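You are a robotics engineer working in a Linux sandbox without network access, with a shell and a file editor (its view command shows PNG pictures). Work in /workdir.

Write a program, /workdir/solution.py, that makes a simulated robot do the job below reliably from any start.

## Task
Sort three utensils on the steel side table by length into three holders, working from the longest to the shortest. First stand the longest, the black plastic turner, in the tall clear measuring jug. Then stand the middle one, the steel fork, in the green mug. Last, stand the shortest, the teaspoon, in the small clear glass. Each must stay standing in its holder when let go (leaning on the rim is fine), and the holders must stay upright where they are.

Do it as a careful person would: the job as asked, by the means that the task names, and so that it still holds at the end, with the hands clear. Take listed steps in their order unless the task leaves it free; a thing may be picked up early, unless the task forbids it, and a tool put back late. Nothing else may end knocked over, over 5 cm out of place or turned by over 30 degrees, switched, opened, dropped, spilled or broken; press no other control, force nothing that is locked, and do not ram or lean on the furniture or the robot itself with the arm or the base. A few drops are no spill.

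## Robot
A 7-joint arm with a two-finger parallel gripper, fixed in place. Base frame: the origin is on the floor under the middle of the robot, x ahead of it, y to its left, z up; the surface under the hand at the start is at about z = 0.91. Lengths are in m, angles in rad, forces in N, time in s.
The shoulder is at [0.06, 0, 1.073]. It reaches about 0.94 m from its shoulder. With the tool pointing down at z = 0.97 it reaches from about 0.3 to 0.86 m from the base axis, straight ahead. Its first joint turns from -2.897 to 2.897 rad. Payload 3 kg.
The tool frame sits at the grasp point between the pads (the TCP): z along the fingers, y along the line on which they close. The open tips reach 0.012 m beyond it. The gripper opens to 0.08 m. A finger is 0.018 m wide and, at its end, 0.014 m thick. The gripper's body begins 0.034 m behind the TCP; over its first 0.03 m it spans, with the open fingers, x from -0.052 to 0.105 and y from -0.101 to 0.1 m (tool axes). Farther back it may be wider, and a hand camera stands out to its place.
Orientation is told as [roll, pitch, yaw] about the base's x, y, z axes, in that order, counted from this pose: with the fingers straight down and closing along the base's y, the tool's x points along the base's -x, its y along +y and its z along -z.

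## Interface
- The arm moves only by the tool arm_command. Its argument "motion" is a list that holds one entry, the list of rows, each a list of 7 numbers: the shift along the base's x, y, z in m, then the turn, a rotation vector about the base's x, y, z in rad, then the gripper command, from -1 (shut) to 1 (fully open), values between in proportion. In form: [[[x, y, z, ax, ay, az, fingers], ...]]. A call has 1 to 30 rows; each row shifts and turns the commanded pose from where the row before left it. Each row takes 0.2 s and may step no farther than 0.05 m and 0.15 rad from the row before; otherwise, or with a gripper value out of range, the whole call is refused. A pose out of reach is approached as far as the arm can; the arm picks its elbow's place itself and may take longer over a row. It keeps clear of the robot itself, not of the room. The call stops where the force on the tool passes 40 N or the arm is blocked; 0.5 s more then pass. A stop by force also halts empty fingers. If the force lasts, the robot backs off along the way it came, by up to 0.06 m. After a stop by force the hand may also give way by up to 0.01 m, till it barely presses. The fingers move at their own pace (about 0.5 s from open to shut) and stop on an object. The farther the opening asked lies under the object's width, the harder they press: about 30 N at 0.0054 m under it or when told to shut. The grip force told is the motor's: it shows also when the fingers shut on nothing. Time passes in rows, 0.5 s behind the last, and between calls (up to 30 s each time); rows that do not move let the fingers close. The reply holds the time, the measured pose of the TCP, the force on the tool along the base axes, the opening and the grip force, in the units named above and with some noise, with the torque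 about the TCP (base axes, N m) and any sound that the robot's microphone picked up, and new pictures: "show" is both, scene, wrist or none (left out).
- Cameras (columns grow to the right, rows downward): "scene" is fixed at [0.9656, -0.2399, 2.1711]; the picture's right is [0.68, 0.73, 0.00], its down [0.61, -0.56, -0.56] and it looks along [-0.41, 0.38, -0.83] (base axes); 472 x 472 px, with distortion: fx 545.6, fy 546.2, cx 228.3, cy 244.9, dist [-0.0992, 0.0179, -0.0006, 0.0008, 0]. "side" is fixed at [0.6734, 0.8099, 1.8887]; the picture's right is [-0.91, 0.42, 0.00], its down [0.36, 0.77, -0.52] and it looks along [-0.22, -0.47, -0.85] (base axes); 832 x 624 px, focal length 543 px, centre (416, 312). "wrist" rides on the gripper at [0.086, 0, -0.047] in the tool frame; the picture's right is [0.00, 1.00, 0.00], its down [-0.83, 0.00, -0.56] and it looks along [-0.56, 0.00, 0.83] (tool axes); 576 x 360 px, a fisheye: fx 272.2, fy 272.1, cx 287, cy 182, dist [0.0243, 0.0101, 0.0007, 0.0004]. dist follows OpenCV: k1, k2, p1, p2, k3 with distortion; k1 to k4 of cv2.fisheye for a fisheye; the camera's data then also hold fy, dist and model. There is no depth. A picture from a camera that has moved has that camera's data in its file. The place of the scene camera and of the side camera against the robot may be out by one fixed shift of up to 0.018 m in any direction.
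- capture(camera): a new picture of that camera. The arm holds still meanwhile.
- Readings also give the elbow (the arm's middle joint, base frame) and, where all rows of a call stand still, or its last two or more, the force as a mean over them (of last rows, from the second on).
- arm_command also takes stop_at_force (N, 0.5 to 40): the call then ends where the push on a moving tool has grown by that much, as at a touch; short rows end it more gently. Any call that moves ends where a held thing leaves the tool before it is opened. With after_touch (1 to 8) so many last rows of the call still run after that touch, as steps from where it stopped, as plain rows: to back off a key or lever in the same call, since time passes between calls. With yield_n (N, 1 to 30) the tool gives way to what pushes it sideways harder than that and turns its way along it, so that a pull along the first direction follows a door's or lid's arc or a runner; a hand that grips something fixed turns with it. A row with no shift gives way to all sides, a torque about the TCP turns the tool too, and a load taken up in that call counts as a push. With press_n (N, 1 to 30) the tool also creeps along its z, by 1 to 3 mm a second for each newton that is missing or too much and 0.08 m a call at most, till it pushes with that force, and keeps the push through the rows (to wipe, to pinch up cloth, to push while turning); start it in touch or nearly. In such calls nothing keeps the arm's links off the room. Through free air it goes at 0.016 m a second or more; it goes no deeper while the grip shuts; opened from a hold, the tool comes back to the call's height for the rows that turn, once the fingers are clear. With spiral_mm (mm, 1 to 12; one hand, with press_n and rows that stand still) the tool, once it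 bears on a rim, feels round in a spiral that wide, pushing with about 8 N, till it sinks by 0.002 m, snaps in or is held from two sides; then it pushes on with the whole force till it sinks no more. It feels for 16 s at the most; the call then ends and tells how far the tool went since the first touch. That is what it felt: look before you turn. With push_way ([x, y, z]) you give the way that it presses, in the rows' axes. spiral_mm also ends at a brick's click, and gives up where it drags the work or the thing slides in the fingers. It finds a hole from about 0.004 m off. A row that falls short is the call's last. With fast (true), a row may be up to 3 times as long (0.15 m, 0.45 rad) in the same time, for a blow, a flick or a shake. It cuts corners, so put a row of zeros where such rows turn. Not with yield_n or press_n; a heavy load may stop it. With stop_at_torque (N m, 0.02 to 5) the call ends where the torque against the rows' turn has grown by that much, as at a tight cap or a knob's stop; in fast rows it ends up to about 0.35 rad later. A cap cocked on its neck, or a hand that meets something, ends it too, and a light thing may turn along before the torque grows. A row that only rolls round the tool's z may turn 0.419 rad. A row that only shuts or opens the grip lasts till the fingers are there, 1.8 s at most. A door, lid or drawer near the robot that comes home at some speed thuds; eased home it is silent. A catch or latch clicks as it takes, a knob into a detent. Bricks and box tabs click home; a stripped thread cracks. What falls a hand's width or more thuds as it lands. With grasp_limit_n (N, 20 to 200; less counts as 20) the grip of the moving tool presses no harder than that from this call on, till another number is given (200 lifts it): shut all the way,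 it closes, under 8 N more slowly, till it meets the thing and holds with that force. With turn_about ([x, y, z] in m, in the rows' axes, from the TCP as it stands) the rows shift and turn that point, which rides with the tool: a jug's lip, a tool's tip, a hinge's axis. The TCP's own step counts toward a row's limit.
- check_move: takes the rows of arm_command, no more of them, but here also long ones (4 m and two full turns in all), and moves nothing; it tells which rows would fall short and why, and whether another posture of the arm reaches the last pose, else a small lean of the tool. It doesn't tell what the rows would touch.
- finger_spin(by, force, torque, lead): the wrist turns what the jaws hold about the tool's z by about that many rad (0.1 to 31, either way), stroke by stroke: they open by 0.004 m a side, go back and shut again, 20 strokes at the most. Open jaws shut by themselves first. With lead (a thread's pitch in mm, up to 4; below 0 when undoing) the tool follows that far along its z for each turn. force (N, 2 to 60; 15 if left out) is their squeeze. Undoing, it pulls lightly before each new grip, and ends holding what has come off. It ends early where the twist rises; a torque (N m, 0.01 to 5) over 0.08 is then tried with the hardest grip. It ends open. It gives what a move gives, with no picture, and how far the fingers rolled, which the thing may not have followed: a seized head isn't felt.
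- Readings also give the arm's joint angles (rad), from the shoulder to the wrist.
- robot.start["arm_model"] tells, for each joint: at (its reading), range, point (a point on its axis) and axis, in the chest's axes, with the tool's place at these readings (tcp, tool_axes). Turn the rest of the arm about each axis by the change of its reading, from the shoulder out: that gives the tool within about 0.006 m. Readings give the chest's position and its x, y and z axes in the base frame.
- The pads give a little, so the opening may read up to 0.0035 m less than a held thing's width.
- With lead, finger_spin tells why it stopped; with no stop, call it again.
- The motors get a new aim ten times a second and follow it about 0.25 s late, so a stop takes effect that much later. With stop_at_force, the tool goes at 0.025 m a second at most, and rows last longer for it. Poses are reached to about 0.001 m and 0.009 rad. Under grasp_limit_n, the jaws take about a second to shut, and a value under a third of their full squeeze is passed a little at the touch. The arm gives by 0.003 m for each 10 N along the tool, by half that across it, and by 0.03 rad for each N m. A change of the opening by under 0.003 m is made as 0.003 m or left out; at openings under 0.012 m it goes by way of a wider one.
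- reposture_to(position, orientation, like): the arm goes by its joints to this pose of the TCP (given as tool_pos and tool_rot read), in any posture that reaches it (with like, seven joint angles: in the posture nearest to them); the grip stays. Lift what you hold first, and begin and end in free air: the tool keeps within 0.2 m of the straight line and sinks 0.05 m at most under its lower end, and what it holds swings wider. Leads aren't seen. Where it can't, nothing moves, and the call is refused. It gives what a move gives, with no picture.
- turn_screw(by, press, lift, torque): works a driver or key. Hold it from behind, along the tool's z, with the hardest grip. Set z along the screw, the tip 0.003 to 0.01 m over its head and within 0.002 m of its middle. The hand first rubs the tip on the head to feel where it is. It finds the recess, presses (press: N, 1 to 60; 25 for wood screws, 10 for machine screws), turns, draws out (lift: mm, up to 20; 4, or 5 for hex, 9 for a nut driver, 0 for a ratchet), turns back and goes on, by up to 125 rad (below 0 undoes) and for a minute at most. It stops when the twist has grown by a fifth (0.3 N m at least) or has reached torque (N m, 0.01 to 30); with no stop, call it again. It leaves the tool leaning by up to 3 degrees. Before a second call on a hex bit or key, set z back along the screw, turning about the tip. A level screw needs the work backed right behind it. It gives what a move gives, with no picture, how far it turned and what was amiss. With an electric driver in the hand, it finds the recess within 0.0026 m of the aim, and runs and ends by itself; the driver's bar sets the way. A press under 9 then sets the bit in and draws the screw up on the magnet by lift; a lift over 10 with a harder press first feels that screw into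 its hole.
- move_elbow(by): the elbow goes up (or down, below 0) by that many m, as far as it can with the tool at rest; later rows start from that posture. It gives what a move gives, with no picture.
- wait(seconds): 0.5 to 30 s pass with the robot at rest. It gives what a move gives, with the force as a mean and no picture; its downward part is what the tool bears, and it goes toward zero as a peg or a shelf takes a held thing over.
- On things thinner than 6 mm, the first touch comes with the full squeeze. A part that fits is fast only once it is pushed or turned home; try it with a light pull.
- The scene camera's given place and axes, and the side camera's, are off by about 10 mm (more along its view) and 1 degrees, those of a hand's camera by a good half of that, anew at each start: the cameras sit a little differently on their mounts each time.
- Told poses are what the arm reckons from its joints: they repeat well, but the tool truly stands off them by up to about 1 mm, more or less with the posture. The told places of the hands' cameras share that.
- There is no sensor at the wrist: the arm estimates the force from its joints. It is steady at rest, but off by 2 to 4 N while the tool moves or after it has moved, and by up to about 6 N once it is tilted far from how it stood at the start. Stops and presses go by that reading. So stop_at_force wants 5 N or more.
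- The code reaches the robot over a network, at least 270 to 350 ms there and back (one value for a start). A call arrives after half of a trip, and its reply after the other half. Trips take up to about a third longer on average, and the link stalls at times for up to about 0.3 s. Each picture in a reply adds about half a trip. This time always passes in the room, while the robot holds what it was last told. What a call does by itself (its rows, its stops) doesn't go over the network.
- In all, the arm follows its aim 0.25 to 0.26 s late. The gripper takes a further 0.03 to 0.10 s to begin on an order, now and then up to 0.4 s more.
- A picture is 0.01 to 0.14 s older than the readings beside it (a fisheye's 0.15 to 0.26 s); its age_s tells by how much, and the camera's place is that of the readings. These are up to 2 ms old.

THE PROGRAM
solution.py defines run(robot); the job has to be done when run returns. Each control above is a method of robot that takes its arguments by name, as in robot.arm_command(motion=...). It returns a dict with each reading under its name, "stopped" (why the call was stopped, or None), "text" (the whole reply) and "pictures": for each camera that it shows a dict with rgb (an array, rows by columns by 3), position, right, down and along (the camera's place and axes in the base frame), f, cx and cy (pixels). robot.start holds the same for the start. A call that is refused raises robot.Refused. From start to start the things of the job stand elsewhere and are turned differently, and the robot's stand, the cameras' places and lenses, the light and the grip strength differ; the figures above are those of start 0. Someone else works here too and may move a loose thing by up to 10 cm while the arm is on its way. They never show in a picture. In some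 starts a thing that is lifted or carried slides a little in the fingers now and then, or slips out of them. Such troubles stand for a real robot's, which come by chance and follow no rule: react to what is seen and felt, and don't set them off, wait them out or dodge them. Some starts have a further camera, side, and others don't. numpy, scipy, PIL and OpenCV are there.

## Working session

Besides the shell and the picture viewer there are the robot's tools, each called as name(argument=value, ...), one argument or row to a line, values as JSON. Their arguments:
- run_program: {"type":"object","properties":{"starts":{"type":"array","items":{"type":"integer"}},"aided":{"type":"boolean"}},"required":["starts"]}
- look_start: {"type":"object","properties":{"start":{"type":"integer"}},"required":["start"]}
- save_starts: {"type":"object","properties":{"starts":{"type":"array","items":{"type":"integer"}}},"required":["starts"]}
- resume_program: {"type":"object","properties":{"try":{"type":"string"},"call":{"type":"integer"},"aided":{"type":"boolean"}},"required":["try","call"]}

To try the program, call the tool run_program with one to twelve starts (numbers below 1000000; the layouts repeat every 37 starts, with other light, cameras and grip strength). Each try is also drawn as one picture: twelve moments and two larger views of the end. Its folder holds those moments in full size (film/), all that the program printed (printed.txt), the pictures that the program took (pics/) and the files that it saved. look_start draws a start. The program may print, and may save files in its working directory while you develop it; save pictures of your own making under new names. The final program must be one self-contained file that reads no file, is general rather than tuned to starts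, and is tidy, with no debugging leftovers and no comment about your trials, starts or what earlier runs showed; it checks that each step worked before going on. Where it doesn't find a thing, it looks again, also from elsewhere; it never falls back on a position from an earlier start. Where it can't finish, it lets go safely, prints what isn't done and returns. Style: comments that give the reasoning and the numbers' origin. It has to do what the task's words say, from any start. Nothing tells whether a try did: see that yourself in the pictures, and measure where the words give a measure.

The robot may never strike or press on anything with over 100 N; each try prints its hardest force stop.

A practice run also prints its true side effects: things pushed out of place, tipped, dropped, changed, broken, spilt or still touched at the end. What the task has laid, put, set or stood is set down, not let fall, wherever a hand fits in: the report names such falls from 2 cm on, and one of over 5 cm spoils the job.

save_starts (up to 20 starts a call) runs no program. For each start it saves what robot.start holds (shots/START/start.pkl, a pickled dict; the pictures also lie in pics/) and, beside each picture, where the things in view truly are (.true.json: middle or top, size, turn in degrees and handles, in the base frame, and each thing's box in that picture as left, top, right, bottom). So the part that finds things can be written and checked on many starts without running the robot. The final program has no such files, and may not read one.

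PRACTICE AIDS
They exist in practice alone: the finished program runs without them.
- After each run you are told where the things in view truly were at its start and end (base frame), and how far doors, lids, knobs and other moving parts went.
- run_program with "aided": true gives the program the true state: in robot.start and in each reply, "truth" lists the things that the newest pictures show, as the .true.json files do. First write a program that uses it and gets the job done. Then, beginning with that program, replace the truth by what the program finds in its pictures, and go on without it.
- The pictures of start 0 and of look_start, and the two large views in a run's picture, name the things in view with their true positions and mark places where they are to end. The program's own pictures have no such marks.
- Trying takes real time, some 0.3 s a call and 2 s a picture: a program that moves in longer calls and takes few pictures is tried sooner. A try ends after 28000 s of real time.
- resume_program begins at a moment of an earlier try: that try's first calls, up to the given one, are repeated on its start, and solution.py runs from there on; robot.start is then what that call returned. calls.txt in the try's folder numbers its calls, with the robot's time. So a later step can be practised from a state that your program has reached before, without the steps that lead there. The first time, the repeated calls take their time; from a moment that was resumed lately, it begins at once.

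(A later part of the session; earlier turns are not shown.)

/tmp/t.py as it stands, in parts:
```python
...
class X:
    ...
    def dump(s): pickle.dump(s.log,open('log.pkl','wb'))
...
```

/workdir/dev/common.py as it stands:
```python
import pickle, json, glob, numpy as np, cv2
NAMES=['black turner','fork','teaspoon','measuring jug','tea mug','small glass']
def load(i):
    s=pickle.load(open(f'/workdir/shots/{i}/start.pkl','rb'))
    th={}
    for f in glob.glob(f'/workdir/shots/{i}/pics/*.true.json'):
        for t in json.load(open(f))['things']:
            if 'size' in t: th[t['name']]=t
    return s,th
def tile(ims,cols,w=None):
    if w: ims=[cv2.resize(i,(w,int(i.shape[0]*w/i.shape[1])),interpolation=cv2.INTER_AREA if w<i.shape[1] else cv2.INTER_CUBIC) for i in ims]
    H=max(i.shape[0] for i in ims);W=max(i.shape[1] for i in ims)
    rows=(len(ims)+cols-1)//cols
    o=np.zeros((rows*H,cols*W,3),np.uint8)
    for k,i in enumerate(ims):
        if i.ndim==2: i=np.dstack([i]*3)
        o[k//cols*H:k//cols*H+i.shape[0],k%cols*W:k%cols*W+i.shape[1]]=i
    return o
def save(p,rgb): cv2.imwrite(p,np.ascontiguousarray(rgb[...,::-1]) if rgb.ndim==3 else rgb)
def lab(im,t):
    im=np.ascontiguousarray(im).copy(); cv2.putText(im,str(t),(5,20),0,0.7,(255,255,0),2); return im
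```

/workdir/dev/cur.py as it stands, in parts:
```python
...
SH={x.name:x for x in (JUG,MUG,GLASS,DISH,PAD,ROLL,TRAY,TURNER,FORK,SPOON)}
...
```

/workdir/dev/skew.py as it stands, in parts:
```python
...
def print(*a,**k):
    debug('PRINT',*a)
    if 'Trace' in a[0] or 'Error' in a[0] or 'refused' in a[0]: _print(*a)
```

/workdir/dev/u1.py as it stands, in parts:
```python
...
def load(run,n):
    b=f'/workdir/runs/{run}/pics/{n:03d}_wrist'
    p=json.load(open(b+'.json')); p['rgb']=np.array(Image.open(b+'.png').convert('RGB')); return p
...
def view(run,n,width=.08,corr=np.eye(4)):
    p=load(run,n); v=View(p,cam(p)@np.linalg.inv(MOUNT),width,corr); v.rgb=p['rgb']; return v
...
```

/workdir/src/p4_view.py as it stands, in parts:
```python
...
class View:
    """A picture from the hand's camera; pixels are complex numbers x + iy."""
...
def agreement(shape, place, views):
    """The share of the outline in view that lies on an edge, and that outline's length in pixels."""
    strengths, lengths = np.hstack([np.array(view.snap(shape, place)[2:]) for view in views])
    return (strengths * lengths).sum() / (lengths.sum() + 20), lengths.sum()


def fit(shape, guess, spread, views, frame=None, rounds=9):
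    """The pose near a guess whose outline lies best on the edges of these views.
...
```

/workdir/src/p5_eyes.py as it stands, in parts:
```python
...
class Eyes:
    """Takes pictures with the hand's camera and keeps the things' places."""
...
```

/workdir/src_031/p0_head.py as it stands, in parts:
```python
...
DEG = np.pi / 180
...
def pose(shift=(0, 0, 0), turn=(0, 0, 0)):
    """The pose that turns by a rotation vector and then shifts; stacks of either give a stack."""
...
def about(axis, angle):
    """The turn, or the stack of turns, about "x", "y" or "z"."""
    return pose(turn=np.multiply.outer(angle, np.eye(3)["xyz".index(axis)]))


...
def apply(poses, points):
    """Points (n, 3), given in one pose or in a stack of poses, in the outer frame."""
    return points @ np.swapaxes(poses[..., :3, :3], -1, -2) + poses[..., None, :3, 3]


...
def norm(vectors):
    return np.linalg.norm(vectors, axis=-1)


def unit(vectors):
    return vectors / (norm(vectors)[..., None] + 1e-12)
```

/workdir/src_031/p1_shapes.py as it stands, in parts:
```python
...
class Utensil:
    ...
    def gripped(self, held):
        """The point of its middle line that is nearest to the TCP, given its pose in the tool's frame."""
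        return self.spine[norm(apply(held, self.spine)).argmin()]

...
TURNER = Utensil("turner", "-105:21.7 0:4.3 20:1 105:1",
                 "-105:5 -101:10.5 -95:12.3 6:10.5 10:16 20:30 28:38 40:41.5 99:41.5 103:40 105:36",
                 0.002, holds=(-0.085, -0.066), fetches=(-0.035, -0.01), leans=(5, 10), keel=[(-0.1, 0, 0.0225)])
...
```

```bash
cd /workdir; cat src/p0_head.py src/p1_shapes.py src/p3_body.py
```

```text
"""Stand the turner in the jug, the fork in the mug and the teaspoon in the glass.

A survey with the hand's camera finds every thing by matching its outline, and the same
outlines correct the cameras' mounts.  Each utensil is taken by its handle with the hand
leaning 35 degrees, so that a quarter turn hangs it head down with the hand still above the
holder's rim.  Head down keeps its weight inside the holder.  Where that grip is out of reach
or hemmed in, the utensil is first laid on a free spot of the table.

Poses are 4 x 4 matrices in the base frame; lengths are in m and angles in rad.
"""
import contextlib
import copy
import itertools
from dataclasses import dataclass

import cv2
import numpy as np
from scipy import fft
from scipy.optimize import least_squares
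from scipy.spatial.transform import Rotation

TABLE = 0.91  # height of the table top, from the robot's description
UP = np.array([0.0, 0.0, 1.0])
DEG = np.pi / 180


class Trouble(Exception):
    """A step did not work; the message tells what was seen or felt."""


class NoWay(Trouble):
    """The arm has not moved, because no route to its goal is clear."""


class Askew(Trouble):
    """The utensil is still held, but may have swung down to any angle."""


# ---------------------------------------------------------------- poses

def pose(shift=(0, 0, 0), turn=(0, 0, 0)):
    """The pose that turns by a rotation vector and then shifts; stacks of either give a stack."""
    shift, turn = np.broadcast_arrays(np.array(shift, float), np.array(turn, float))
    matrix = np.tile(np.eye(4), (*shift.shape[:-1], 1, 1))
    matrix[..., :3, :3] = Rotation.from_rotvec(turn.reshape(-1, 3).copy()).as_matrix().reshape(*shift.shape, 3)
    matrix[..., :3, 3] = shift
    return matrix


def about(axis, angle):
    """The turn, or the stack of turns, about "x", "y" or "z"."""
    return pose(turn=np.multiply.outer(angle, np.eye(3)["xyz".index(axis)]))


def combinations(*choices):
    """One array for each list of choices, which together run through every combination."""
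    return np.array(list(itertools.product(*choices)), float).T


def apply(poses, points):
    """Points (n, 3), given in one pose or in a stack of poses, in the outer frame."""
    return points @ np.swapaxes(poses[..., :3, :3], -1, -2) + poses[..., None, :3, 3]


def turn_between(start, end):
    """The rotation vector, about the base's axes, that leads from one pose to another."""
    return Rotation.from_matrix(end[..., :3, :3] @ np.swapaxes(start[..., :3, :3], -1, -2)).as_rotvec()


def heading(angle):
    """The level unit vector at that angle from the base's x."""
    return np.stack([np.cos(angle), np.sin(angle), np.zeros_like(angle)], -1)


def bearing(vector):
    return np.arctan2(vector[..., 1], vector[..., 0])


def norm(vectors):
    return np.linalg.norm(vectors, axis=-1)


def unit(vectors):
    return vectors / (norm(vectors)[..., None] + 1e-12)


# ---------------------------------------------------------------- the things' shapes
#
# Each shape tells, in its own frame: `outline(eye)`, the strokes that show from a point;
# `levels`, its outline from above in parts of about one height; `rests` and `turns`, the ways
# in which it may be on the table; `corners`, the points that move most as it turns; and
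# `solids`, the points of its convex parts.  `blocks(place)` are upright cylinders
# (x, y, radius, top) that cover it; a fifth number is the radius of a hollow in one.

ROUND_THE_CORNERS = ((1, 1), (-1, 1), (-1, -1), (1, -1))


def table_of(text):
    """Two rows of numbers in m from pairs "a:b" in mm."""
    return np.array([pair.split(":") for pair in text.split()], float).T / 1000


def strokes(points):
    """The pieces (n, 2, 3) of a line through points."""
    return np.stack([points[:-1], points[1:]], 1)


def arc(radius, height, start=-np.pi, end=np.pi, count=36):
    return strokes(radius * heading(np.linspace(start, end, count + 1)) + height * UP)


def footed(points):
    """These points, and those on the table under them."""
    return np.vstack([points, points * [1, 1, 0]])


class Handle:
    """A cup's handle: a rod 12 mm thick along reach:height, in the plane of x and z."""

    def __init__(self, line):
        reach, height = table_of(line)
        self.line = np.column_stack([reach, np.zeros_like(reach), height])

    def outline(self, eye):
        aside = 0.006 * unit(np.cross(np.gradient(self.line, axis=0), eye - self.line))
        return np.vstack([strokes(self.line + aside), strokes(self.line - aside)])


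class Round:
    """A thing that is round about an upright axis; its frame is under that axis, on the table.

    `rings` gives radius:height of its circular edges; with `wall`, the first two are the foot
    and the rim of a straight wall.  `inside` gives radius:height of its hollow, from the floor
    up.  A handle points along x, and a spout stands out so many metres on the other side.
    """

    def __init__(self, name, rings, wall=None, inside="", handle=None, spout=0):
        self.name, self.wall, self.handle, self.spout = name, wall, handle, spout
        self.radii, self.heights = table_of(rings)
        self.top = self.heights.max()
        self.inside = table_of(inside) if inside else None
        self.rings = [arc(radius, height) for radius, height in zip(self.radii, self.heights)]
        self.levels = [ring for ring, radius in zip(self.rings, self.radii) if radius > 0.02]
        self.corners, self.rests, self.turns = np.zeros((1, 3)), [pose(TABLE * UP)], [0]
        self.solids = [footed(np.vstack(self.rings)[:, 0])] + ([handle.line] if handle else [])

    def outline(self, eye):
        if not self.wall:
            return np.vstack(self.rings)
        # The line of sight grazes the wall where the wall, drawn up to the eye's height, would.
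        slope = (self.radii[1] - self.radii[0]) / (self.heights[1] - self.heights[0])
        half = np.arccos(np.clip((self.radii[0] + slope * eye[2]) / norm(eye[:2]), -1, 1))
        ends = bearing(eye) - half, bearing(eye) + half
        foot = self.rings[0] if self.wall == "clear" else arc(self.radii[0], self.heights[0], *ends, count=16)
        sides = [strokes(np.linspace(*(self.radii[:2, None] * heading(end) + self.heights[:2, None] * UP), 11))
                 for end in ends if half > 0]
        return np.vstack([foot, *self.rings[1:], *sides])

    def blocks(self, place):
        lugs = [*(self.handle.line[:5] if self.handle else [])]
        lugs += [(0.01 - self.radii.max() - self.spout, 0, self.top - 0.004)] * bool(self.spout)
        body = [(*place[:2, 3], radius + 0.002, TABLE + top + 0.002) for radius, top in zip(self.radii, self.heights)]
        return body + [(x, y, 0.011, z + 0.006) for x, y, z in apply(place, np.reshape(lugs, (-1, 3)))]


class Dish(Round):
    """A plate whose floor, 5 mm up, slopes to the rim over the outer third; fingers can reach into it."""

    def blocks(self, place):
        hollows = self.radii[0] * np.array([0, 0.65, 0.74, 0.83, 0.92])
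        return [(*place[:2, 3], self.radii[0] + 0.003, TABLE + top, hollow)
                for top, hollow in zip(np.linspace(0.005, self.top + 0.001, 5), hollows)]


class Tray:
    """An open box with its length along x."""

    def __init__(self, name, length, width, top):
        self.name, self.half, self.top = name, np.array([length, width]) / 2, top
        self.corners = np.array([(*(self.half * signs), top) for signs in ROUND_THE_CORNERS])
        self.levels = [np.vstack([strokes(np.linspace(self.corners[k - 1], self.corners[k], 13)) for k in range(4)])]
        self.rests, self.turns = [pose(TABLE * UP)], np.arange(0, 180, 4) * DEG
        self.solids = [footed(self.levels[0][:, 0])]

    def outline(self, eye):
        return self.levels[0]

    def blocks(self, place):
        length, width = self.half
        middles = [(x, 0, 0) for x in np.linspace(width - length, length - width, 5)]
        corners = [(a * (length - 0.025), b * (width - 0.025), 0) for a in (-1, 1) for b in (-1, 1)]
        return [(x, y, radius, TABLE + self.top) for points, radius in ((middles, width + 0.004), (corners, 0.033))
                for x, y, _ in apply(place, np.array(points))]


class Utensil:
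    """A bent strip; x runs from its middle to its head, and z is up as it lies face up.

    `heights` and `halves` give x:height and x:half width along it.  `holds` are the places (x)
    where it is gripped to be stood, the best first, at one of the `leans` (degrees); by the
    `fetches` it can only be laid aside.  `slits` give the start and the y of the tines' edges.
    `keel` is a point off the strip on which it may rest: under a bowl, or on a thick handle.
    """

    def __init__(self, name, heights, halves, thickness, holds, fetches, leans, slits=(), keel=()):
        self.name, self.thickness, self.holds, self.fetches, self.leans = name, thickness, holds, fetches, leans
        self.heights, self.halves = table_of(heights), table_of(halves)
        along = np.linspace(*self.halves[0, [0, -1]], 41)
        self.spine, self.half = self.point(along), np.interp(along, *self.halves)
        across = self.half[:, None] * [0, 1, 0]
        self.edges = np.vstack([self.spine + across, self.spine - across])
        self.tip = self.spine[-1]
        self.underside = np.vstack([self.spine, *keel])
        self.corners = self.spine[[0, -1]]
        along = np.union1d(self.halves[0], along[::2])
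        side = self.point(along) + np.interp(along, *self.halves)[:, None] * [0, 1, 0]
        lines = [np.vstack([side, (side * [1, -1, 1])[::-1], side[:1]])]
        lines += [self.point(np.linspace(start, self.tip[0], 7)) + [0, sign * y, 0]
                  for start, y in slits for sign in (-1, 1)]
        self.levels = [np.vstack([strokes(line) for line in lines])]
        self.solids = [self.edges.reshape(2, -1, 3)[:, k:k + 6].reshape(-1, 3) for k in range(0, 40, 5)]
        self.patch_points, self.patch_weights = self.patches()
        self.rests, self.turns = [self.at_rest(False), self.at_rest(True)], np.arange(0, 360, 5) * DEG

    def outline(self, eye):
        return self.levels[0]

    def patches(self):
        """Points on and round it, and rows of weights that each tell a part of it from the table nearby.

        Five parts along it are set against bands beside them, and both ends against what lies beyond.
        """
        x, y = combinations(np.arange(-0.125, 0.125, 0.003), np.arange(-0.06, 0.061, 0.002))
        aside, beyond = np.abs(y) - np.interp(x, *self.halves), np.abs(x) - self.tip[0]
        fifth = np.floor(2.5 * (x / self.tip[0] + 1))
        parts = [((fifth == k) & (aside < 0), (fifth == k) & (aside > 0.005) & (aside < 0.015)) for k in range(5)]
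        parts += [((end * x > 0) & (aside < 0) & (beyond < 0) & (beyond > -0.02),
                   (end * x > 0) & (np.abs(y) < 0.005) & (beyond > 0.006) & (beyond < 0.022)) for end in (-1, 1)]
        weights = np.array([on / on.sum() - off / off.sum() for on, off in parts])
        used = weights.any(0)
        return (self.point(x) + np.outer(y, [0, 1, 0]))[used], weights[:, used]

    def point(self, along):
        return np.stack([along, np.zeros_like(along), np.interp(along, *self.heights)], -1)

    def gripped(self, held):
        """The point of its middle line that is nearest to the TCP, given its pose in the tool's frame."""
        return self.spine[norm(apply(held, self.spine)).argmin()]

    def balls(self, place):
        """Balls of 8 mm radius over its two edges."""
        return np.array([(*point, 0.008) for point in apply(place, self.edges[::3])])

    def far_end(self, held):
        return max(apply(held, self.corners), key=norm)

    def swept(self, held):
        """Balls over all the places to which its far end can swing down: up to plumb, and a little beyond."""
        axis = unit(np.cross(self.far_end(held), [0, 0, 1]))  # the tool's z pointed down as it gripped
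        return np.vstack([self.balls(pose(turn=angle * DEG * axis) @ held) for angle in np.linspace(0, 100, 7)])

    def blocks(self, place):
        return [(x, y, half + 0.003, z + 0.004)
                for (x, y, z), half in zip(apply(place, self.spine[::2]), self.half[::2])]

    def leaning_in(self, holder):
        """Poses in a holder's frame with the head on its floor and the handle on its rim."""
        (floor_radius, rim_radius), (floor, rim) = holder.inside
        way, spin, off = combinations(np.arange(0, 360, 15) * DEG, np.array([-40, 0, 40, 140, 180, 220]) * DEG,
                                      np.array([-0.8, -0.4, 0, 0.4]) * floor_radius)
        shaft = self.tip - self.point(self.tip[0] - (rim - floor))
        upright = about("y", np.pi / 2 + np.arctan2(shaft[2], shaft[0])) @ pose(-self.tip)
        return (about("z", way) @ pose(np.outer(off, [1, 0, 0]) + floor * UP)
                @ about("y", np.arctan2(rim_radius - 0.004 - off, rim - floor)) @ about("z", spin) @ upright)

    def at_rest(self, face_down):
        """How it lies on a level top: pitched so that its centre of mass is lowest."""
        turns = about("y", np.arange(-12, 12, 0.1) * DEG) @ about("x", np.pi * face_down)
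        lowest = apply(turns, self.underside)[..., 2].min(1)
        best = np.argmin(np.average(apply(turns, self.spine)[..., 2], 1, self.half) - lowest)
        return pose((0, 0, TABLE + self.thickness / 2 - lowest[best])) @ turns[best]


# The things' own measures, read off close pictures to about a millimetre.
JUG = Round("measuring jug", "49.4:3 58.8:145", "clear", inside="47:4 56.5:145", spout=0.013,
            handle=Handle("64:134 73:135 82:134 90:131 95:120 95:105 95:90 95:75 94:60 94:45 93:30"))
MUG = Round("green mug", "37.5:4 38.9:94 35.2:94", "opaque", inside="34:7 35:95",
            handle=Handle("43:79 50:83 58:82 67:74 72:60 72:52 70:45 66:37 60:29 52:23 43:19"))
GLASS = Round("small glass", "25.8:3 31:80", "opaque", inside="23:10 29:80")
DISH = Dish("dish", "104.6:18.4")
PAD = Round("greasing pad", "15:15 22:58 39:9 15:64", "opaque")
ROLL = Round("paper roll", "55:0 55:229 17.5:229", "opaque")
TRAY = Tray("ham tray", 0.326, 0.176, 0.065)
# The holds leave the fingers 13 mm or more over the rim when the head stands on the floor; the
# turner's second one is for when it lies face down, with its handle's end flat on the table.
# The first lean is enough to make the utensil settle away from the hand; the second, which is
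# still within what the holder allows, lifts the hand over things nearby.
TURNER = Utensil("turner", "-105:21.7 0:4.3 20:1 105:1",
                 "-105:5 -101:10.5 -95:12.3 6:10.5 10:16 20:30 28:38 40:41.5 99:41.5 103:40 105:36",
                 0.002, holds=(-0.085, -0.066), fetches=(-0.035, -0.01), leans=(5, 10), keel=[(-0.1, 0, 0.0225)])
FORK = Utensil("fork", "-97.5:3.5 -85:1.7 -70:2.5 -60:3.8 -40:6.8 -20:8.8 0:10.5 15:11.5 20:11.3 30:9 40:6 "
               "50:2.8 60:1.2 70:2.2 80:7 90:14.5 97.5:21",
               "-97.5:4 -90:5.3 -70:5.1 -50:4.6 -30:3.6 -10:2.9 10:2.4 16:2.7 22:5 30:9 36:11 45:12 60:12 97.5:11",
               0.0025, holds=(-0.028,), fetches=(-0.01, 0.008, -0.05, -0.08, 0.048), leans=(14, 22),
               slits=[(0.0485, y) for y in (0.0018, 0.005, 0.0086)])
SPOON = Utensil("teaspoon", "-70:2 -58:1.2 -50:1.8 -40:3.2 -30:5 -20:7.2 -10:9.2 0:11.2 10:13 17:13.5 24:12.5 70:11",
                "-70:3.5 -50:4 -20:3.2 10:2.3 24:2.5 27:7.2 33:11.5 40:13.8 47:14.5 54:13.8 61:11.5 67:7.2 70:1",
                0.002, holds=(-0.028,), fetches=(-0.01, 0.01, -0.045, 0.047), leans=(12, 20), keel=[(0.045, 0, 0.001)])
STEEL = (FORK, SPOON)
PAIRS = {TURNER: JUG, FORK: MUG, SPOON: GLASS}


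def apart(shape, one, others):
    """How far the shape's ends lie from each other in two poses."""
    return norm(apply(one, shape.corners) - apply(others, shape.corners)).max(-1)


# ---------------------------------------------------------------- moving

HAND_DOWN = about("y", np.pi)  # the tool at roll, pitch and yaw 0


class Body:
    """Moves the robot and keeps its newest readings."""

    def __init__(self, robot):
        self.robot, self.arm = robot, Arm(robot.start)
        self.opening = robot.start["grip_width"]  # as last asked
        self.load, self.load_width = NO_LOAD, 0   # balls over what is held, and the opening that it took
        self.note(robot.start)

    def note(self, reply):
        self.joints, self.width = np.array(reply["joint angles"]), reply["grip_width"]
        self.tool = pose(reply["tool_pos"], Rotation.from_euler("xyz", reply["tool_rot"]).as_rotvec()) @ HAND_DOWN
        self.stopped = reply["stopped"]

    def gripping(self):
        # Empty fingers close to 0, and the thinnest handle is 1.3 mm thick even on its edge.
        return self.opening == 0 and self.width > 0.0006

    def rows(self, rows, **options):
        fingers = self.opening / 0.04 - 1
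        self.note(self.robot.arm_command(motion=[[[*map(float, row), fingers] for row in rows]], **options))

    def grip(self, opening):
        self.opening = opening
        self.rows(np.zeros((2, 6)))

    def slide(self, goal, step=0.02, ease=1, **options):
        """Goes straight to a pose, or till something stops the tool; with `ease` 2 it slows down evenly."""
        shift, turn = goal[:3, 3] - self.tool[:3, 3], turn_between(self.tool, goal)
        count = int(np.clip(ease * max(norm(shift) / step, norm(turn) / 0.1) + 1, 1, 30))
        self.rows(np.outer(-np.diff(np.linspace(1, 0, count + 1) ** ease), np.hstack([shift, turn])), **options)

    def feel(self, goal):
        """Goes to a pose, slowest where a touch is due, and stops at 7 N: just over the reading's own error."""
        self.slide(goal, step=0.005, ease=2, stop_at_force=7)

    def check(self, goal):
        if len(self.load) and not self.gripping():
            raise Trouble("the utensil slipped out of the fingers")
        # Each handle is under half as thick as it is wide, and a small slide along it changes little.
        if self.width < 0.6 * self.load_width:
            raise Askew("the utensil has rolled in the fingers")
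        if self.stopped or norm(goal[:3, 3] - self.tool[:3, 3]) > 0.005:
            raise Trouble(self.stopped or "the arm fell short of its goal")

    def go(self, goal, **options):
        self.slide(goal, **options)
        self.check(goal)

    def room(self, postures, obstacles):
        return self.arm.clearance(postures, obstacles, self.opening, self.load)

    def can_slide(self, goal, obstacles):
        """Whether a shift to this pose is in easy reach and, once it has begun, leaves 15 mm of room."""
        joints, miss = self.arm.solve(np.linspace(self.tool, goal, 5)[1:], np.tile(self.joints, (4, 1)))
        return (miss.max() < 0.002 and np.isfinite(self.arm.strain(joints)).all()
                and self.room(joints, obstacles).min() > 0.015)

    def route(self, joints, obstacles, risk):
        """Postures that lead to this one, as low and as straight as the room allows.

        The joints give the hand's turn on the way, and the TCP is held to a line that may rise
        and bow.  A load is led where `risk` tells that it would land best if it slipped.
        """
        ends = np.array([self.joints, joints])
        start, end = self.arm.forward(ends)[0][:, :3, 3]
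        rise, bow = combinations((0, 0.03, 0.06, 0.1, 0.15, 0.2, 0.27), (0, -0.06, 0.06, -0.14, 0.14))[..., None, None]
        share = np.linspace(0, 1, 33)[:, None]
        across = np.clip((share - rise / 2) / (1 - rise), 0, 1)  # a high way starts and ends straight up
        hump = np.minimum(1, 4 * np.minimum(share, 1 - share))
        points = (start + across * (end - start) + rise * hump * UP
                  + bow * np.sin(np.pi * across) * heading(bearing(end - start) + np.pi / 2))
        radial = (points - self.arm.shoulder) * [1, 1, 0]
        points += hump * unit(radial) * np.clip(0.33 - norm(radial), 0, None)[..., None]  # round the column
        routes = self.arm.bend((ends[0] + across * (ends[1] - ends[0])).reshape(-1, 7), points.reshape(-1, 3))
        gap = self.room(routes, obstacles).reshape(len(points), -1)
        tools = self.arm.forward(routes)[0].reshape(len(points), -1, 4, 4)
        # Ask for 30 mm of room, but near either end for little more than it has itself.
        need = (gap[0, [0, -1]] - 0.003 + 0.12 * norm(tools[..., None, :3, 3] - [start, end])).min(-1)
        lack = np.clip(np.minimum(need, 0.03) - gap, 0, None).max(1)
        lengths = norm(np.diff(tools[..., :3, 3], axis=1))
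        if len(self.load):
            lengths *= 1 + 2 * risk(apply(tools[:, 1:], self.load[:, :3].mean(0)[None])[..., 0, :])
        cost = 60 * lack + lengths.sum(1)
        best = cost.argmin()
        debug('route', rise.ravel()[best], bow.ravel()[best], round(lack[best], 3), round(gap[best].min(), 3))
        if lack[best] > 0.015:
            raise NoWay("there is no clear way for the arm")
        return routes.reshape(len(points), -1, 7)[best]

    def travel(self, goal, joints, obstacles, risk):
        """Follows a route in hops so short that the joints' straight way stays within 8 mm of it."""
        route, at = self.route(joints, obstacles, risk), 0
        tools = self.arm.forward(route)[0]
        tools[-1] = goal
        # A load is checked every 70 mm: if it swings down, it then goes 40 mm at most past the route's room.
        stride = 0.07 if len(self.load) else np.inf
        while at < len(route) - 1:
            to = at + 1
            while (to < len(route) - 1 and np.abs(route[to + 1] - route[at]).max() < 0.7
                   and norm((tools[to + 1] - tools[at])[:3, 3]) < stride):
                cut = self.arm.forward(np.linspace(route[at], route[to + 1], to + 2 - at))[0]
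                if norm(cut[:, :3, 3] - tools[at:to + 2, :3, 3]).max() > 0.008:
                    break
                to += 1
            angles = Rotation.from_matrix((tools[to] @ HAND_DOWN)[:3, :3]).as_euler("xyz")
            try:
                self.note(self.robot.reposture_to(position=tools[to, :3, 3].tolist(),
                                                  orientation=angles.tolist(), like=route[to].tolist()))
            except self.robot.Refused:
                debug('refused')
                self.slide(tools[to])  # a hop is short enough to be made by rows as well
            self.check(tools[to])
            at = to
```

```bash
cd /workdir/dev; export OMP_NUM_THREADS=1; python u9.py; cat cur.py mku.sh final.sh; cat geo.py | head -40; ls hand | head; ls hand | wc -l; cat mkhand.py; ls ../runs | awk -F_ '{print $1}' | sort | uniq -c
```

```text
True
True
136 nominal 0.28 -> shift [ 0. -0.  0.] roll/swing/yaw [-0.  0.  0.] 0.28
    0.71 26 30 shift [13.6  0.2  2.3] roll/swing/yaw [23.2 20.  -2.1]
    0.70 16 30 shift [ 1.5 -1.4  2.7] roll/swing/yaw [23.1 18.6 -1.3]
    0.70 8 30 shift [ 0.4 -1.7  1. ] roll/swing/yaw [24.  14.2 -0.2]
    0.65 26 0 shift [10.6  0.4 -2.4] roll/swing/yaw [ 4.9 23.4  1.7]
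    0.64 8 -30 shift [ 8.5  0.7 -4.4] roll/swing/yaw [-10.1  15.9   4.2]
    0.62 0 -30 shift [-10.6  -1.9  -3. ] roll/swing/yaw [24.4  1.1 -0.6]
147 nominal 0.30 -> shift [-11.5  -1.1  -2.8] roll/swing/yaw [27.4 -0.6 -2.5] 0.64
    0.83 16 30 shift [ 7.1 -0.1  2.9] roll/swing/yaw [20.3 20.  -2.2]
    0.67 8 30 shift [ 1.1 -1.4  2.1] roll/swing/yaw [24.2 14.8 -1.3]
    0.65 26 30 shift [13.5  0.2  1.8] roll/swing/yaw [20.9 22.5 -3.1]
    0.65 0 30 shift [-5.8 -0.3  1.1] roll/swing/yaw [18.   7.8 -1.6]
    0.64 16 0 shift [ 5.  -0.3 -1.9] roll/swing/yaw [ 4.6 19.6  1.3]
    0.61 26 0 shift [10.1  0.2 -3.1] roll/swing/yaw [ 3.5 23.   0.9]
153 nominal 0.30 -> shift [-11.5  -1.1  -2.8] roll/swing/yaw [27.4 -0.6 -2.5] 0.66
    0.83 16 30 shift [ 6.4 -1.  -0.9] roll/swing/yaw [20.7 18.4 -1.9]
    0.77 8 30 shift [ 3.8 -1.2  1.5] roll/swing/yaw [22.8 16.9 -1.6]
    0.66 0 30 shift [-5.3 -1.3  0.9] roll/swing/yaw [23.4  7.6 -1.8]
    0.65 16 0 shift [ 2.5  0.2 -2.2] roll/swing/yaw [ 2.7 16.7  0.6]
    0.65 26 30 shift [12.8  0.1  0.6] roll/swing/yaw [20.9 22.7 -3.3]
    0.64 -8 0 shift [-11.9  -1.1  -0.9] roll/swing/yaw [27.6 -0.4 -2.8]
import sys,pickle,glob,time,numpy as np
from geo import loadlog
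from common import lab,tile,save
src=''.join(open(f'/workdir/src/{n}.py').read() for n in 'p0_head p1_shapes p2_arm p3_body p4_view p5_eyes p6_job'.split())
debug=lambda *a:0
exec(src)
np.set_printoptions(suppress=True,precision=3,linewidth=160)
SH={x.name:x for x in (JUG,MUG,GLASS,DISH,PAD,ROLL,TRAY,TURNER,FORK,SPOON)}
TRUE={'black turner':TURNER,'fork':FORK,'teaspoon':SPOON,'measuring jug':JUG,'tea mug':MUG,'small glass':GLASS}
def truth(L,upto):
    T={}
    for n,k,o in L[:upto+1]:
        for t in o.get('truth') or []:
            if t['name'] in TRUE: T[TRUE[t['name']]]=t
    return T
class End(BaseException): pass
class Replay:
    class Refused(Exception): pass
    def __init__(s,run): s.L=loadlog(run); s.start=s.L[0][2]; s.i=0
    def __getattr__(s,n):
        def f(**k):
            if s.i+1>=len(s.L): raise End('log ends')
            m,kk,o=s.L[s.i+1]
            if m!=n: raise End(f'parts at {s.i+1}')
            s.i+=1; return o
        return f
def crop(v,sh,place,size=200,gamma=.8,dots=True,r=None):
    m,n,l=v.trace(sh,place[None]); m=m[0]; c=complex((m.real.min()+m.real.max())/2,(m.imag.min()+m.imag.max())/2); r=r or max(np.ptp(m.real),np.ptp(m.imag))*.75+5
    k=size/(2*r); M=np.array([[k,0,size/2-k*c.real],[0,k,size/2-k*c.imag]])
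    im=cv2.warpAffine(np.uint8(255*(v.rgb/255)**gamma*(.6+.4*v.free[...,None])),M,(size,size),flags=cv2.INTER_CUBIC)
    if dots:
        for p,ll in zip(m[::4],l[0][::4]):
            q=(p-c)*k+size/2*(1+1j)
            if abs(q)<1e4: cv2.circle(im,(int(q.real*16),int(q.imag*16)),14,(255,0,0) if ll>0 else (0,0,255),-1,cv2.LINE_AA,4)
    return im
def surveys(pat='*'):
    for f in sorted(glob.glob(f'sv/{pat}.pkl')):
        d=pickle.load(open(f,'rb')); E=Eyes.__new__(Eyes); E.places={SH[k]:p for k,p in d['places'].items()}; E.correction=d['corr']; E.spurned=[]
        yield f[3:-4].replace('_start','.'),E,[View(p,t,w,d['corr']) for p,t,w in d['views']],{SH[k]:t for k,t in d['truth'].items()},d
def true_pose(sh,t,V):
    return max((fit(sh,pose((*t['centre'][:2],0))@about('z',(t['yaw']+a)*DEG)@sh.rests[0],on_table(sh,.003),V) for a in (0,180)),key=lambda p:merit(sh,p,V))
def merit(sh,p,V): s,l=likeness(sh,p,V); return (s-CHANCE)*l**.25
#!/bin/sh
cd /workdir/dev; S=../src; ./mk.sh $S/p0_head.py $S/p1_shapes.py $S/p2_arm.py $S/p3_body.py $S/p4_view.py $S/p5_eyes.py $S/p6_job.py wrap.py
#!/bin/sh
cd /workdir/src; cat p0_head.py p1_shapes.py p2_arm.py p3_body.py p4_view.py p5_eyes.py p6_job.py | grep -v -e 'debug(' -e "self.rgb = " > /workdir/solution.py
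import numpy as np, cv2, pickle
from scipy.spatial.transform import Rotation as Rot
from scipy.optimize import least_squares
Z=np.array([0,0,1.])
class Cam:
    def __init__(s,p,corr=None):
        s.p=p; s.rgb=p['rgb']; s.set(corr)
    def set(s,corr):
        p=s.p; R=np.c_[p['right'],p['down'],p['along']]; R=Rot.from_matrix(R).as_matrix(); c=np.array(p['position'],float)
        if corr is not None: c=c+R@corr[:3]; R=R@Rot.from_rotvec(corr[3:]).as_matrix()
        s.R,s.c=R,c; return s
    def proj(s,P):
        p=s.p; X=(np.asarray(P)-s.c)@s.R; r=np.hypot(X[...,0],X[...,1])+1e-12; d=p.get('dist')
        if p.get('model')=='fisheye':
            t=np.arctan2(r,X[...,2]); k=t*(1+d[0]*t**2+d[1]*t**4+d[2]*t**6+d[3]*t**8)/r; x,y=X[...,0]*k,X[...,1]*k
        else:
            x,y=X[...,0]/X[...,2],X[...,1]/X[...,2]
            if d is not None:
                r2=x*x+y*y; k=1+d[0]*r2+d[1]*r2**2+d[4]*r2**3
                x,y=x*k+2*d[2]*x*y+d[3]*(r2+2*x*x),y*k+d[2]*(r2+2*y*y)+2*d[3]*x*y
        return np.stack([p['cx']+p['f']*x,p['cy']+p.get('fy',p['f'])*y],-1)
    def ray(s,uv):
        p=s.p; uv=np.array(uv,float).reshape(-1,1,2); K=np.array([[p['f'],0,p['cx']],[0,p.get('fy',p['f']),p['cy']],[0,0,1]])
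        n=cv2.fisheye.undistortPoints(uv,K,np.array(p['dist'])) if p.get('model')=='fisheye' else cv2.undistortPoints(uv,K,p.get('dist'))
        n=n.reshape(-1,2); return np.c_[n,np.ones(len(n))]@s.R.T
    def hit(s,uv,z):
        r=s.ray(uv); return s.c+r*((z-s.c[2])/r[:,2])[:,None]
    def warp(s,o,ex,ey,w,h,img=None):
        g=np.array(o)+np.arange(w)[None,:,None]*np.array(ex)+np.arange(h)[:,None,None]*np.array(ey)
        uv=s.proj(g).astype(np.float32); return cv2.remap(s.rgb if img is None else img,uv[...,0],uv[...,1],cv2.INTER_CUBIC)
def loadlog(run): return pickle.load(open(f'/workdir/runs/{run}/log.pkl','rb'))
from scipy.ndimage import map_coordinates
def grad(rgb,s=.7):
    g=cv2.GaussianBlur(np.log(rgb.astype(np.float32).mean(2)+20),(0,0),s)
    return cv2.Sobel(g,-1,1,0)/8,cv2.Sobel(g,-1,0,1)/8
def ring(c,r,z,n=120):
    a=np.arange(n)*2*np.pi/n; return np.c_[c[0]+r*np.cos(a),c[1]+r*np.sin(a),np.full(n,z)],np.c_[-np.sin(a),np.cos(a),0*a]
def snap(cam,P,T,reach,thr=.01):
    if not hasattr(cam,'g'): cam.g=grad(cam.rgb)
    u=cam.proj(P); t=cam.proj(P+1e-4*T)-u; t/=np.linalg.norm(t,axis=1)[:,None]; n=np.c_[-t[:,1],t[:,0]]
013_start17.pkl
013_start19.pkl
013_start2.pkl
013_start21.pkl
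013_start22.pkl
013_start23.pkl
013_start24.pkl
013_start5.pkl
016_start25.pkl
016_start26.pkl
65
from cur import *
import re,os
def tool_at(L,i):
    while L[i][2].get('tool_pos') is None: i-=1
    o=L[i][2]; return pose(o['tool_pos'],Rotation.from_euler('xyz',o['tool_rot']).as_rotvec())@HAND_DOWN,o['grip_width']
os.makedirs('hand',exist_ok=True)
for f in sorted(glob.glob('/workdir/runs/0*_start*/debug.txt')):
    run=f.split('/')[3]
    if run<'013' or run=='020_start79' or not os.path.exists(f.replace('debug.txt','log.pkl')): continue
    lines=[l for l in open(f)]
    if not any(' hand ' in l for l in lines): continue
    L=loadlog(run); out=[]; s=''
    if not L[0][2].get('truth'): continue
    for l in lines:
        w=l.split()
        if not w[0].isdigit(): continue
        i=int(w[0])
        if w[1]=='calib':
            c=np.array(re.search(r'\[(.*?)\]',l)[1].split(),float); corr=pose(c[:3]/1e3,c[3:]/57.3)
        if w[1]=='pick': sh=[x for x in PAIRS if x.name==w[2]][0]
        if w[1]=='shut': a=i
        if w[1]=='hand' and L[i][0]=='capture':
            t0=truth(L,a)[sh]; T0,_=tool_at(L,a); t=truth(L,i)[sh]; T,wd=tool_at(L,i)
            c0=apply(np.linalg.inv(T0),np.array([t0['centre']]))[0]; c=apply(np.linalg.inv(T),np.array([t['centre']]))[0]
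            out.append(dict(run=run,i=i,shape=sh.name,pic=L[i][2]['pictures']['wrist'],tool=T,width=wd,corr=corr,T0=T0,t0=t0,t=t,c0=c0,c=c,old=w[2:]))
            d=norm(c-c0)*1e3
            if d>3.5: s+=f' {sh.name[:2]}@{i} {np.round((c-c0)*1e3)} w{wd*1e3:.1f} est{w[2:]}'
    pickle.dump(out,open(f'hand/{run}.pkl','wb'))
    if s: print(run,s.replace("'",''),flush=True)
      1 003
      1 004
     10 005
      8 006
      2 007
      8 008
      8 009
      3 010
      2 011
      8 012
      8 013
      4 014
      6 015
     11 016
      4 017
     12 018
     12 019
     12 020
     12 021
     12 022
     12 023
      1 024
      1 025
      1 026
      1 027
      1 028
      1 029
      4 030
     12 031
      1 032
     12 033
      1 034
      1 035
      1 036
      1 037
      1 038
     12 039
      1 040
      1 041
      1 042
      1 043
```

```bash
cd /workdir/dev; grep -l "hand/" *.py; for f in $(grep -l "hand/" *.py | grep -v mkhand); do echo "== $f"; cat $f; done; ls -t | head -30; python - <<'E'
import pickle,glob,collections
c=collections.Counter()
for f in glob.glob('hand/*.pkl'):
    for d in pickle.load(open(f,'rb')): c[d['shape']]+=1
print(c)
E
```

```text
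mkhand.py
t49.py
t51.py
== t49.py
from cur import *
def new(shape,held,view,roll,lam,aty):
    spine=apply(held,shape.spine)
    pads=view.tool@pose(spine[norm(spine).argmin()]*aty,turn_between(np.eye(4),held))
    def tried(swing,spread):
        place=fit(shape,pads@about('y',swing*DEG)@np.linalg.inv(pads)@view.tool@held,spread,[view],pads)
        return agreement(shape,place,[view])[0],np.linalg.inv(view.tool)@place
    kept=tried(0,(0.001,0.001,0.0015,roll,0.012,0.01))
    alls=[tried(s,(0.005,0.001,0.002,roll,0.05,0.01))+(s,) for s in (0,-8,8,-16,16,-26,26)]
    return kept,alls
res=[]
for k,f in enumerate(sorted(glob.glob('hand/*.pkl'))):
    if k%2!=int(sys.argv[1]): continue
    for d in pickle.load(open(f,'rb')):
        sh=SH[d['shape']]
        if sh is TURNER or d['width']<.004: continue
        t0=d['t0']
        if t0['tilt']>40: continue
        P=[pose((*t0['centre'][:2],0))@about('z',(t0['yaw']+a)*DEG)@sh.rests[0] for a in (0,180)]
        P=min(P,key=lambda p:(np.linalg.inv(p)@d['T0'])[0,3])
        held=np.linalg.inv(d['T0'])@P; way=held[:3,0]; held=pose(turn=np.cross(way,unit(way*[1,0,1])))@held
        spine=apply(held,sh.spine); held=pose(spine[norm(spine).argmin()]*[0,-1,0])@held
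        v=View(d['pic'],d['tool'],d['width'],d['corr']); d=dict(d); del d['pic']
        d['held']=held; d['A']=new(sh,held,v,.1,0,0); d['B']=new(sh,held,v,.25,0,1)
        res.append(d)
pickle.dump(res,open(f'hres{sys.argv[1]}.pkl','wb')); print(len(res))
== t51.py
from cur import *
R=pickle.load(open('hres0.pkl','rb'))+pickle.load(open('hres1.pkl','rb')); ims=[]
for d in R:
    sh=SH[d['shape']]; o=list(map(float,d['old']))
    if o[2]>14 and o[1]>o[0]+.08:
        print(d['run'],d['i'],d['shape'],d['old'],'roll',d['t0']['tilt'],np.round((d['c']-d['c0'])*1e3))
        for key in 'AB':
            kept,alls=d[key]; print('   ',key,round(kept[0],2),[(round(a,2).item(),round(1e3*apart(sh,p,d['held']))) for a,p,s in alls])
        e=[x for x in pickle.load(open(f"hand/{d['run']}.pkl",'rb')) if x['i']==d['i']][0]; v=View(e['pic'],e['tool'],e['width'],e['corr'])
        kept,alls=d['A']; best=max(alls,key=lambda o:o[0])
        ims+=[lab(crop(v,sh,v.tool@p,260),n) for p,n in ((d['held'],d['run'][4:]),(kept[1],'kept'),(best[1],'best'))]
save('a.png',tile(ims,6,260))
a.png
st256.pkl
u9.py
u8.py
u3.py
final_039.py
u7.py
u6.py
o0.txt
o1.txt
u5.py
u4_1.pkl
u4_0.pkl
u4.py
b.png
u2.py
u1.py
ends.png
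final_031.py
res223.py
t62.py
st223.pkl
t61.py
t60.py
swing.py
s223.png
ends.py
final_022.py
s204.png
final.sh
Counter({'turner': 137, 'fork': 134, 'teaspoon': 133})
```

```bash
cd /workdir; ls runs/039_start256; cat runs/039_start256/printed.txt | head -40; sed -n 95,165p runs/039_start256/calls.txt | cut -c1-170
```

```text
calls.txt
film
film.png
pics
printed.txt
solution.py
Trouble: the turner is not where it was.
Trouble: the utensil slipped out of the fingers.
Trouble: the measuring jug is not where it was.
Trouble: the utensil has rolled in the fingers.
Trouble: there is no free spot for the turner.
Trouble: there is no free spot for the turner.
Trouble: there is no free spot for the turner.
Trouble: there is no free spot for the turner.
Trouble: there is no free spot for the turner.
Trouble: there is no free spot for the turner.
Trouble: there is no free spot for the turner.
Trouble: there is no free spot for the turner.
Trouble: there is no free spot for the turner.
Trouble: there is no free spot for the turner.
Trouble: there is no free spot for the turner.
Trouble: there is no free spot for the turner.
Not done: the turner was not seen standing in the measuring jug.
Not done: the fork was not seen standing in the green mug.
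Not done: the teaspoon was not seen standing in the small glass.
95 183.1 s reposture_to
96 183.5 s capture
97 185.6 s reposture_to
98 186.0 s capture
99 188.8 s arm_command
100 190.9 s reposture_to
101 191.3 s capture
102 193.3 s arm_command
103 193.6 s capture
104 197.0 s arm_command
105 198.5 s arm_command
106 200.2 s arm_command
107 202.3 s reposture_to
108 203.8 s reposture_to
109 205.3 s reposture_to
110 206.8 s reposture_to
111 207.2 s capture
112 209.4 s reposture_to
113 210.6 s reposture_to
114 211.9 s reposture_to
115 213.3 s reposture_to
116 214.5 s reposture_to
117 215.7 s reposture_to
118 216.9 s reposture_to
119 218.1 s reposture_to
120 219.2 s reposture_to
121 219.6 s capture
122 222.5 s reposture_to
123 224.5 s reposture_to
124 226.5 s reposture_to
125 228.5 s reposture_to
126 229.0 s capture
127 236.5 s arm_command
128 236.9 s capture
129 239.0 s arm_command
130 240.5 s arm_command
131 242.9 s reposture_to
132 244.0 s arm_command
133 245.1 s arm_command
134 246.2 s arm_command
135 247.4 s arm_command
136 248.6 s arm_command
137 249.7 s arm_command
138 250.9 s arm_command
139 252.0 s arm_command
140 253.1 s arm_command
141 254.3 s arm_command
142 255.4 s arm_command
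143 256.6 s arm_command
144 257.7 s arm_command
145 261.5 s arm_command
146 263.0 s arm_command
147 264.1 s arm_command
```

```bash
cd /workdir/dev; export OMP_NUM_THREADS=1; cat > v1.py <<'E'
from cur import *
# builds the in-hand test set with the nominal hold
res=[]
for k,f in enumerate(sorted(glob.glob('hand/*.pkl'))):
    for d in pickle.load(open(f,'rb')):
        sh=SH[d['shape']]
        if d['width']<.004: continue
        t0=d['t0']
        rest=sh.rests[1 if t0['tilt']>90 else 0]
        if 40<t0['tilt']<140: continue
        P=[pose((*t0['centre'][:2],0))@about('z',(t0['yaw']+a)*DEG)@rest for a in (0,180)]
        P=min(P,key=lambda p:(np.linalg.inv(p)@d['T0'])[0,3])
        held=np.linalg.inv(d['T0'])@P; way=held[:3,0]; held=pose(turn=np.cross(way,unit(way*[1,0,1])))@held
        held=pose(apply(held,sh.gripped(held)[None])[0]*[0,-1,0])@held
        d['held']=held; res.append(d)
pickle.dump(res,open('handset.pkl','wb')); print(len(res))
for n in ('turner','fork','teaspoon'):
    print(n)
    for d in res:
        if d['shape']==n:
            o=list(map(float,d['old'])); mv=norm(d['c']-d['c0'])*1e3
            if (n=='turner' and max(o[:2])<.7) or mv>3.5: print('  ',d['run'],d['i'],o,'moved %.1f'%mv,'w %.1f'%(d['width']*1e3),'tilt',d['t0']['tilt'])
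    a=np.array([list(map(float,d['old'][:2])) for d in res if d['shape']==n]); print(np.percentile(a.max(1),[0,2,5,10,25,50,75,100]))
E
python v1.py
```

```text
403
turner
   016_start27 80 [0.76, 0.81, 1.0] moved 3.8 w 25.0 tilt 0
[0.72 0.73 0.76 0.78 0.81 0.83 0.85 0.89]
fork
   016_start26 128 [0.48, 0.54, 11.0] moved 4.4 w 8.0 tilt 0
   016_start30 142 [0.58, 0.59, 6.0] moved 5.5 w 7.7 tilt 1
   016_start30 146 [0.49, 0.5, 6.0] moved 5.0 w 7.7 tilt 1
   018_start67 102 [0.59, 0.59, 17.0] moved 4.8 w 8.0 tilt 0
   018_start67 105 [0.55, 0.62, 18.0] moved 4.6 w 8.0 tilt 0
   019_start52 117 [0.57, 0.61, 12.0] moved 4.0 w 8.4 tilt 0
   019_start52 119 [0.53, 0.58, 15.0] moved 3.9 w 8.4 tilt 0
[0.44  0.49  0.517 0.54  0.57  0.6   0.62  0.71 ]
teaspoon
   013_start21 153 [0.41, 0.54, 12.0] moved 4.1 w 6.3 tilt 0
   013_start21 156 [0.58, 0.57, 1.0] moved 5.0 w 6.3 tilt 0
   016_start33 216 [0.38, 0.45, 9.0] moved 6.2 w 6.2 tilt 5
   016_start34 196 [0.35, 0.5, 9.0] moved 5.2 w 6.2 tilt 0
   016_start34 198 [0.5, 0.51, 3.0] moved 5.2 w 6.2 tilt 0
   018_start67 155 [0.47, 0.47, 7.0] moved 4.0 w 6.6 tilt 0
   019_start39 170 [0.29, 0.61, 12.0] moved 5.1 w 6.2 tilt 2
   019_start39 174 [0.52, 0.53, 3.0] moved 4.6 w 6.2 tilt 2
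   019_start52 148 [0.36, 0.49, 8.0] moved 5.2 w 6.5 tilt 0
   019_start52 150 [0.45, 0.47, 7.0] moved 4.4 w 6.5 tilt 0
   021_start65 134 [0.41, 0.6, 12.0] moved 4.0 w 6.4 tilt 0
[0.39  0.419 0.446 0.461 0.5   0.55  0.6   0.7  ]
```

```bash
cd /workdir/dev; export OMP_NUM_THREADS=1; cat > v2.py <<'E'
from cur import *
import u1
D=pickle.load(open('handset.pkl','rb'))
def cases(name,n,big,seed=0):
    rng=np.random.default_rng(seed); sh=SH[name]; ds=[d for d in D if d['shape']==name and norm(d['c']-d['c0'])<.002]
    for k in rng.permutation(len(ds))[:n]:
        d=ds[k]; v=View(d['pic'],d['tool'],d['width'],d['corr']); H=d['held']; pads=pose(sh.gripped(H))
        sw,ro,sl=big*rng.uniform(-1,1,3)*[25,25,.009]
        held=H@pads@about('x',ro*DEG)@about('y',sw*DEG)@pose((sl,0,0))@np.linalg.inv(pads)
        yield sh,v,held,H,(round(sw),round(ro),round(sl*1e3))
def real():
    st=pickle.load(open('st256.pkl','rb')); H=st['held']; pads=pose(TURNER.gripped(H))
    T=H@pads@pose((.0068,-.0005,.001),Rotation.from_euler('xyz',np.array([20.5,19.2,-2])*DEG).as_rotvec())@np.linalg.inv(pads)
    for n in (136,147,153): yield TURNER,u1.view('039_start256',n,.0248,st['corr']),H,T,n
def test(f,cs,verbose=False):
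    errs=[];t=time.process_time()
    for sh,v,held,H,tag in cs:
        try: p=f(None,sh,held,v); e=1e3*norm((apply(p,sh.tip[None])-apply(H,sh.tip[None]))[0]); a=agreement(sh,v.tool@p,[v])[0]
        except Askew: e=-1; a=0
        errs.append(e)
        if verbose and e>15: print('   ',tag,'err %.0f agree %.2f'%(e,a),'true %.2f'%agreement(sh,fit(sh,v.tool@H,(.001,.001,.0015,.1,.012,.01),[v],v.tool@H@pose(sh.gripped(H))),[v])[0])
    e=np.array(errs); print('n',len(e),'askew',(e<0).sum(),'<8',((e>=0)&(e<8)).sum(),'8-15',((e>=8)&(e<15)).sum(),'15-25',((e>=15)&(e<25)).sum(),'>25',(e>=25).sum(),'t %.2f'%((time.process_time()-t)/len(e)),flush=True)
if __name__=='__main__':
    test(Eyes.in_hand,real(),1)
    for name in ('turner','fork','teaspoon'):
        print(name)
        test(Eyes.in_hand,cases(name,40,1),1)
E
python v2.py
```

```text
    136 err 60 agree 0.28 true 0.83
    147 err 60 agree 0.64 true 0.83
    153 err 60 agree 0.30 true 0.85
n 3 askew 0 <8 0 8-15 0 15-25 0 >25 3 t 0.43
turner
    (-24, 18, 9) err 82 agree 0.17 true 0.79
    (23, -18, 9) err 36 agree 0.69 true 0.57
    (19, 16, 0) err 17 agree 0.73 true 0.72
    (-13, 15, 8) err 32 agree 0.70 true 0.85
    (-12, 2, -1) err 25 agree 0.81 true 0.85
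    (22, -23, 4) err 31 agree 0.68 true 0.83
    (-24, 13, 0) err 88 agree 0.63 true 0.53
    (21, -22, 6) err 27 agree 0.72 true 0.82
    (-22, -8, -1) err 15 agree 0.83 true 0.85
    (-13, 19, -5) err 23 agree 0.77 true 0.83
    (-11, -4, 6) err 19 agree 0.87 true 0.78
    (6, 23, -2) err 23 agree 0.14 true 0.70
    (-18, -5, 7) err 16 agree 0.78 true 0.82
    (-23, 16, -2) err 74 agree 0.19 true 0.70
    (16, -25, -2) err 21 agree 0.73 true 0.86
    (-21, 8, -4) err 17 agree 0.77 true 0.82
    (18, -22, -2) err 30 agree 0.72 true 0.83
    (18, 19, 0) err 26 agree 0.72 true 0.77
    (-8, 25, -3) err 25 agree 0.37 true 0.72
    (-16, 19, 6) err 53 agree 0.42 true 0.80
    (-18, 9, 4) err 16 agree 0.80 true 0.81
    (-17, -5, 7) err 20 agree 0.76 true 0.68
    (14, 24, 2) err 20 agree 0.80 true 0.69
    (-9, -16, 3) err 18 agree 0.72 true 0.75
n 40 askew 0 <8 10 8-15 6 15-25 14 >25 10 t 0.37
fork
    (-20, 6, 8) err 43 agree 0.28 true 0.60
    (21, 23, -9) err 43 agree 0.28 true 0.62
    (18, 24, 8) err 44 agree 0.31 true 0.58
    (15, 21, -4) err 31 agree 0.28 true 0.56
    (-23, 12, 2) err 49 agree 0.27 true 0.48
    (-24, 11, -9) err 50 agree 0.28 true 0.57
    (13, 1, 8) err 30 agree 0.47 true 0.61
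    (-22, 17, -8) err 47 agree 0.30 true 0.67
    (-11, 4, 1) err 23 agree 0.41 true 0.59
    (23, -7, 1) err 49 agree 0.30 true 0.55
    (-25, -7, -8) err 52 agree 0.29 true 0.52
    (22, -19, 7) err 51 agree 0.24 true 0.62
    (-10, -12, 7) err 22 agree 0.41 true 0.61
    (19, 16, 3) err 41 agree 0.32 true 0.61
    (23, 21, 4) err 50 agree 0.20 true 0.55
    (9, 11, -6) err 18 agree 0.37 true 0.63
n 40 askew 0 <8 10 8-15 14 15-25 3 >25 13 t 0.57
teaspoon
    (-20, 6, 8) err 33 agree 0.18 true 0.46
    (22, -19, 4) err 38 agree 0.33 true 0.60
    (21, 23, -9) err 34 agree 0.18 true 0.51
    (15, 21, -4) err 25 agree 0.24 true 0.60
    (-23, 12, 2) err 38 agree 0.23 true 0.53
    (15, 3, -4) err 25 agree 0.28 true 0.38
    (23, -7, 1) err 38 agree 0.43 true 0.46
    (-22, -6, -1) err 37 agree 0.16 true 0.41
    (25, -9, -6) err 30 agree 0.49 true 0.56
    (19, 16, 3) err 23 agree 0.49 true 0.55
    (23, 21, 4) err 39 agree 0.16 true 0.56
    (18, -13, -6) err 25 agree 0.59 true 0.53
n 40 askew 0 <8 24 8-15 4 15-25 2 >25 10 t 0.37
```

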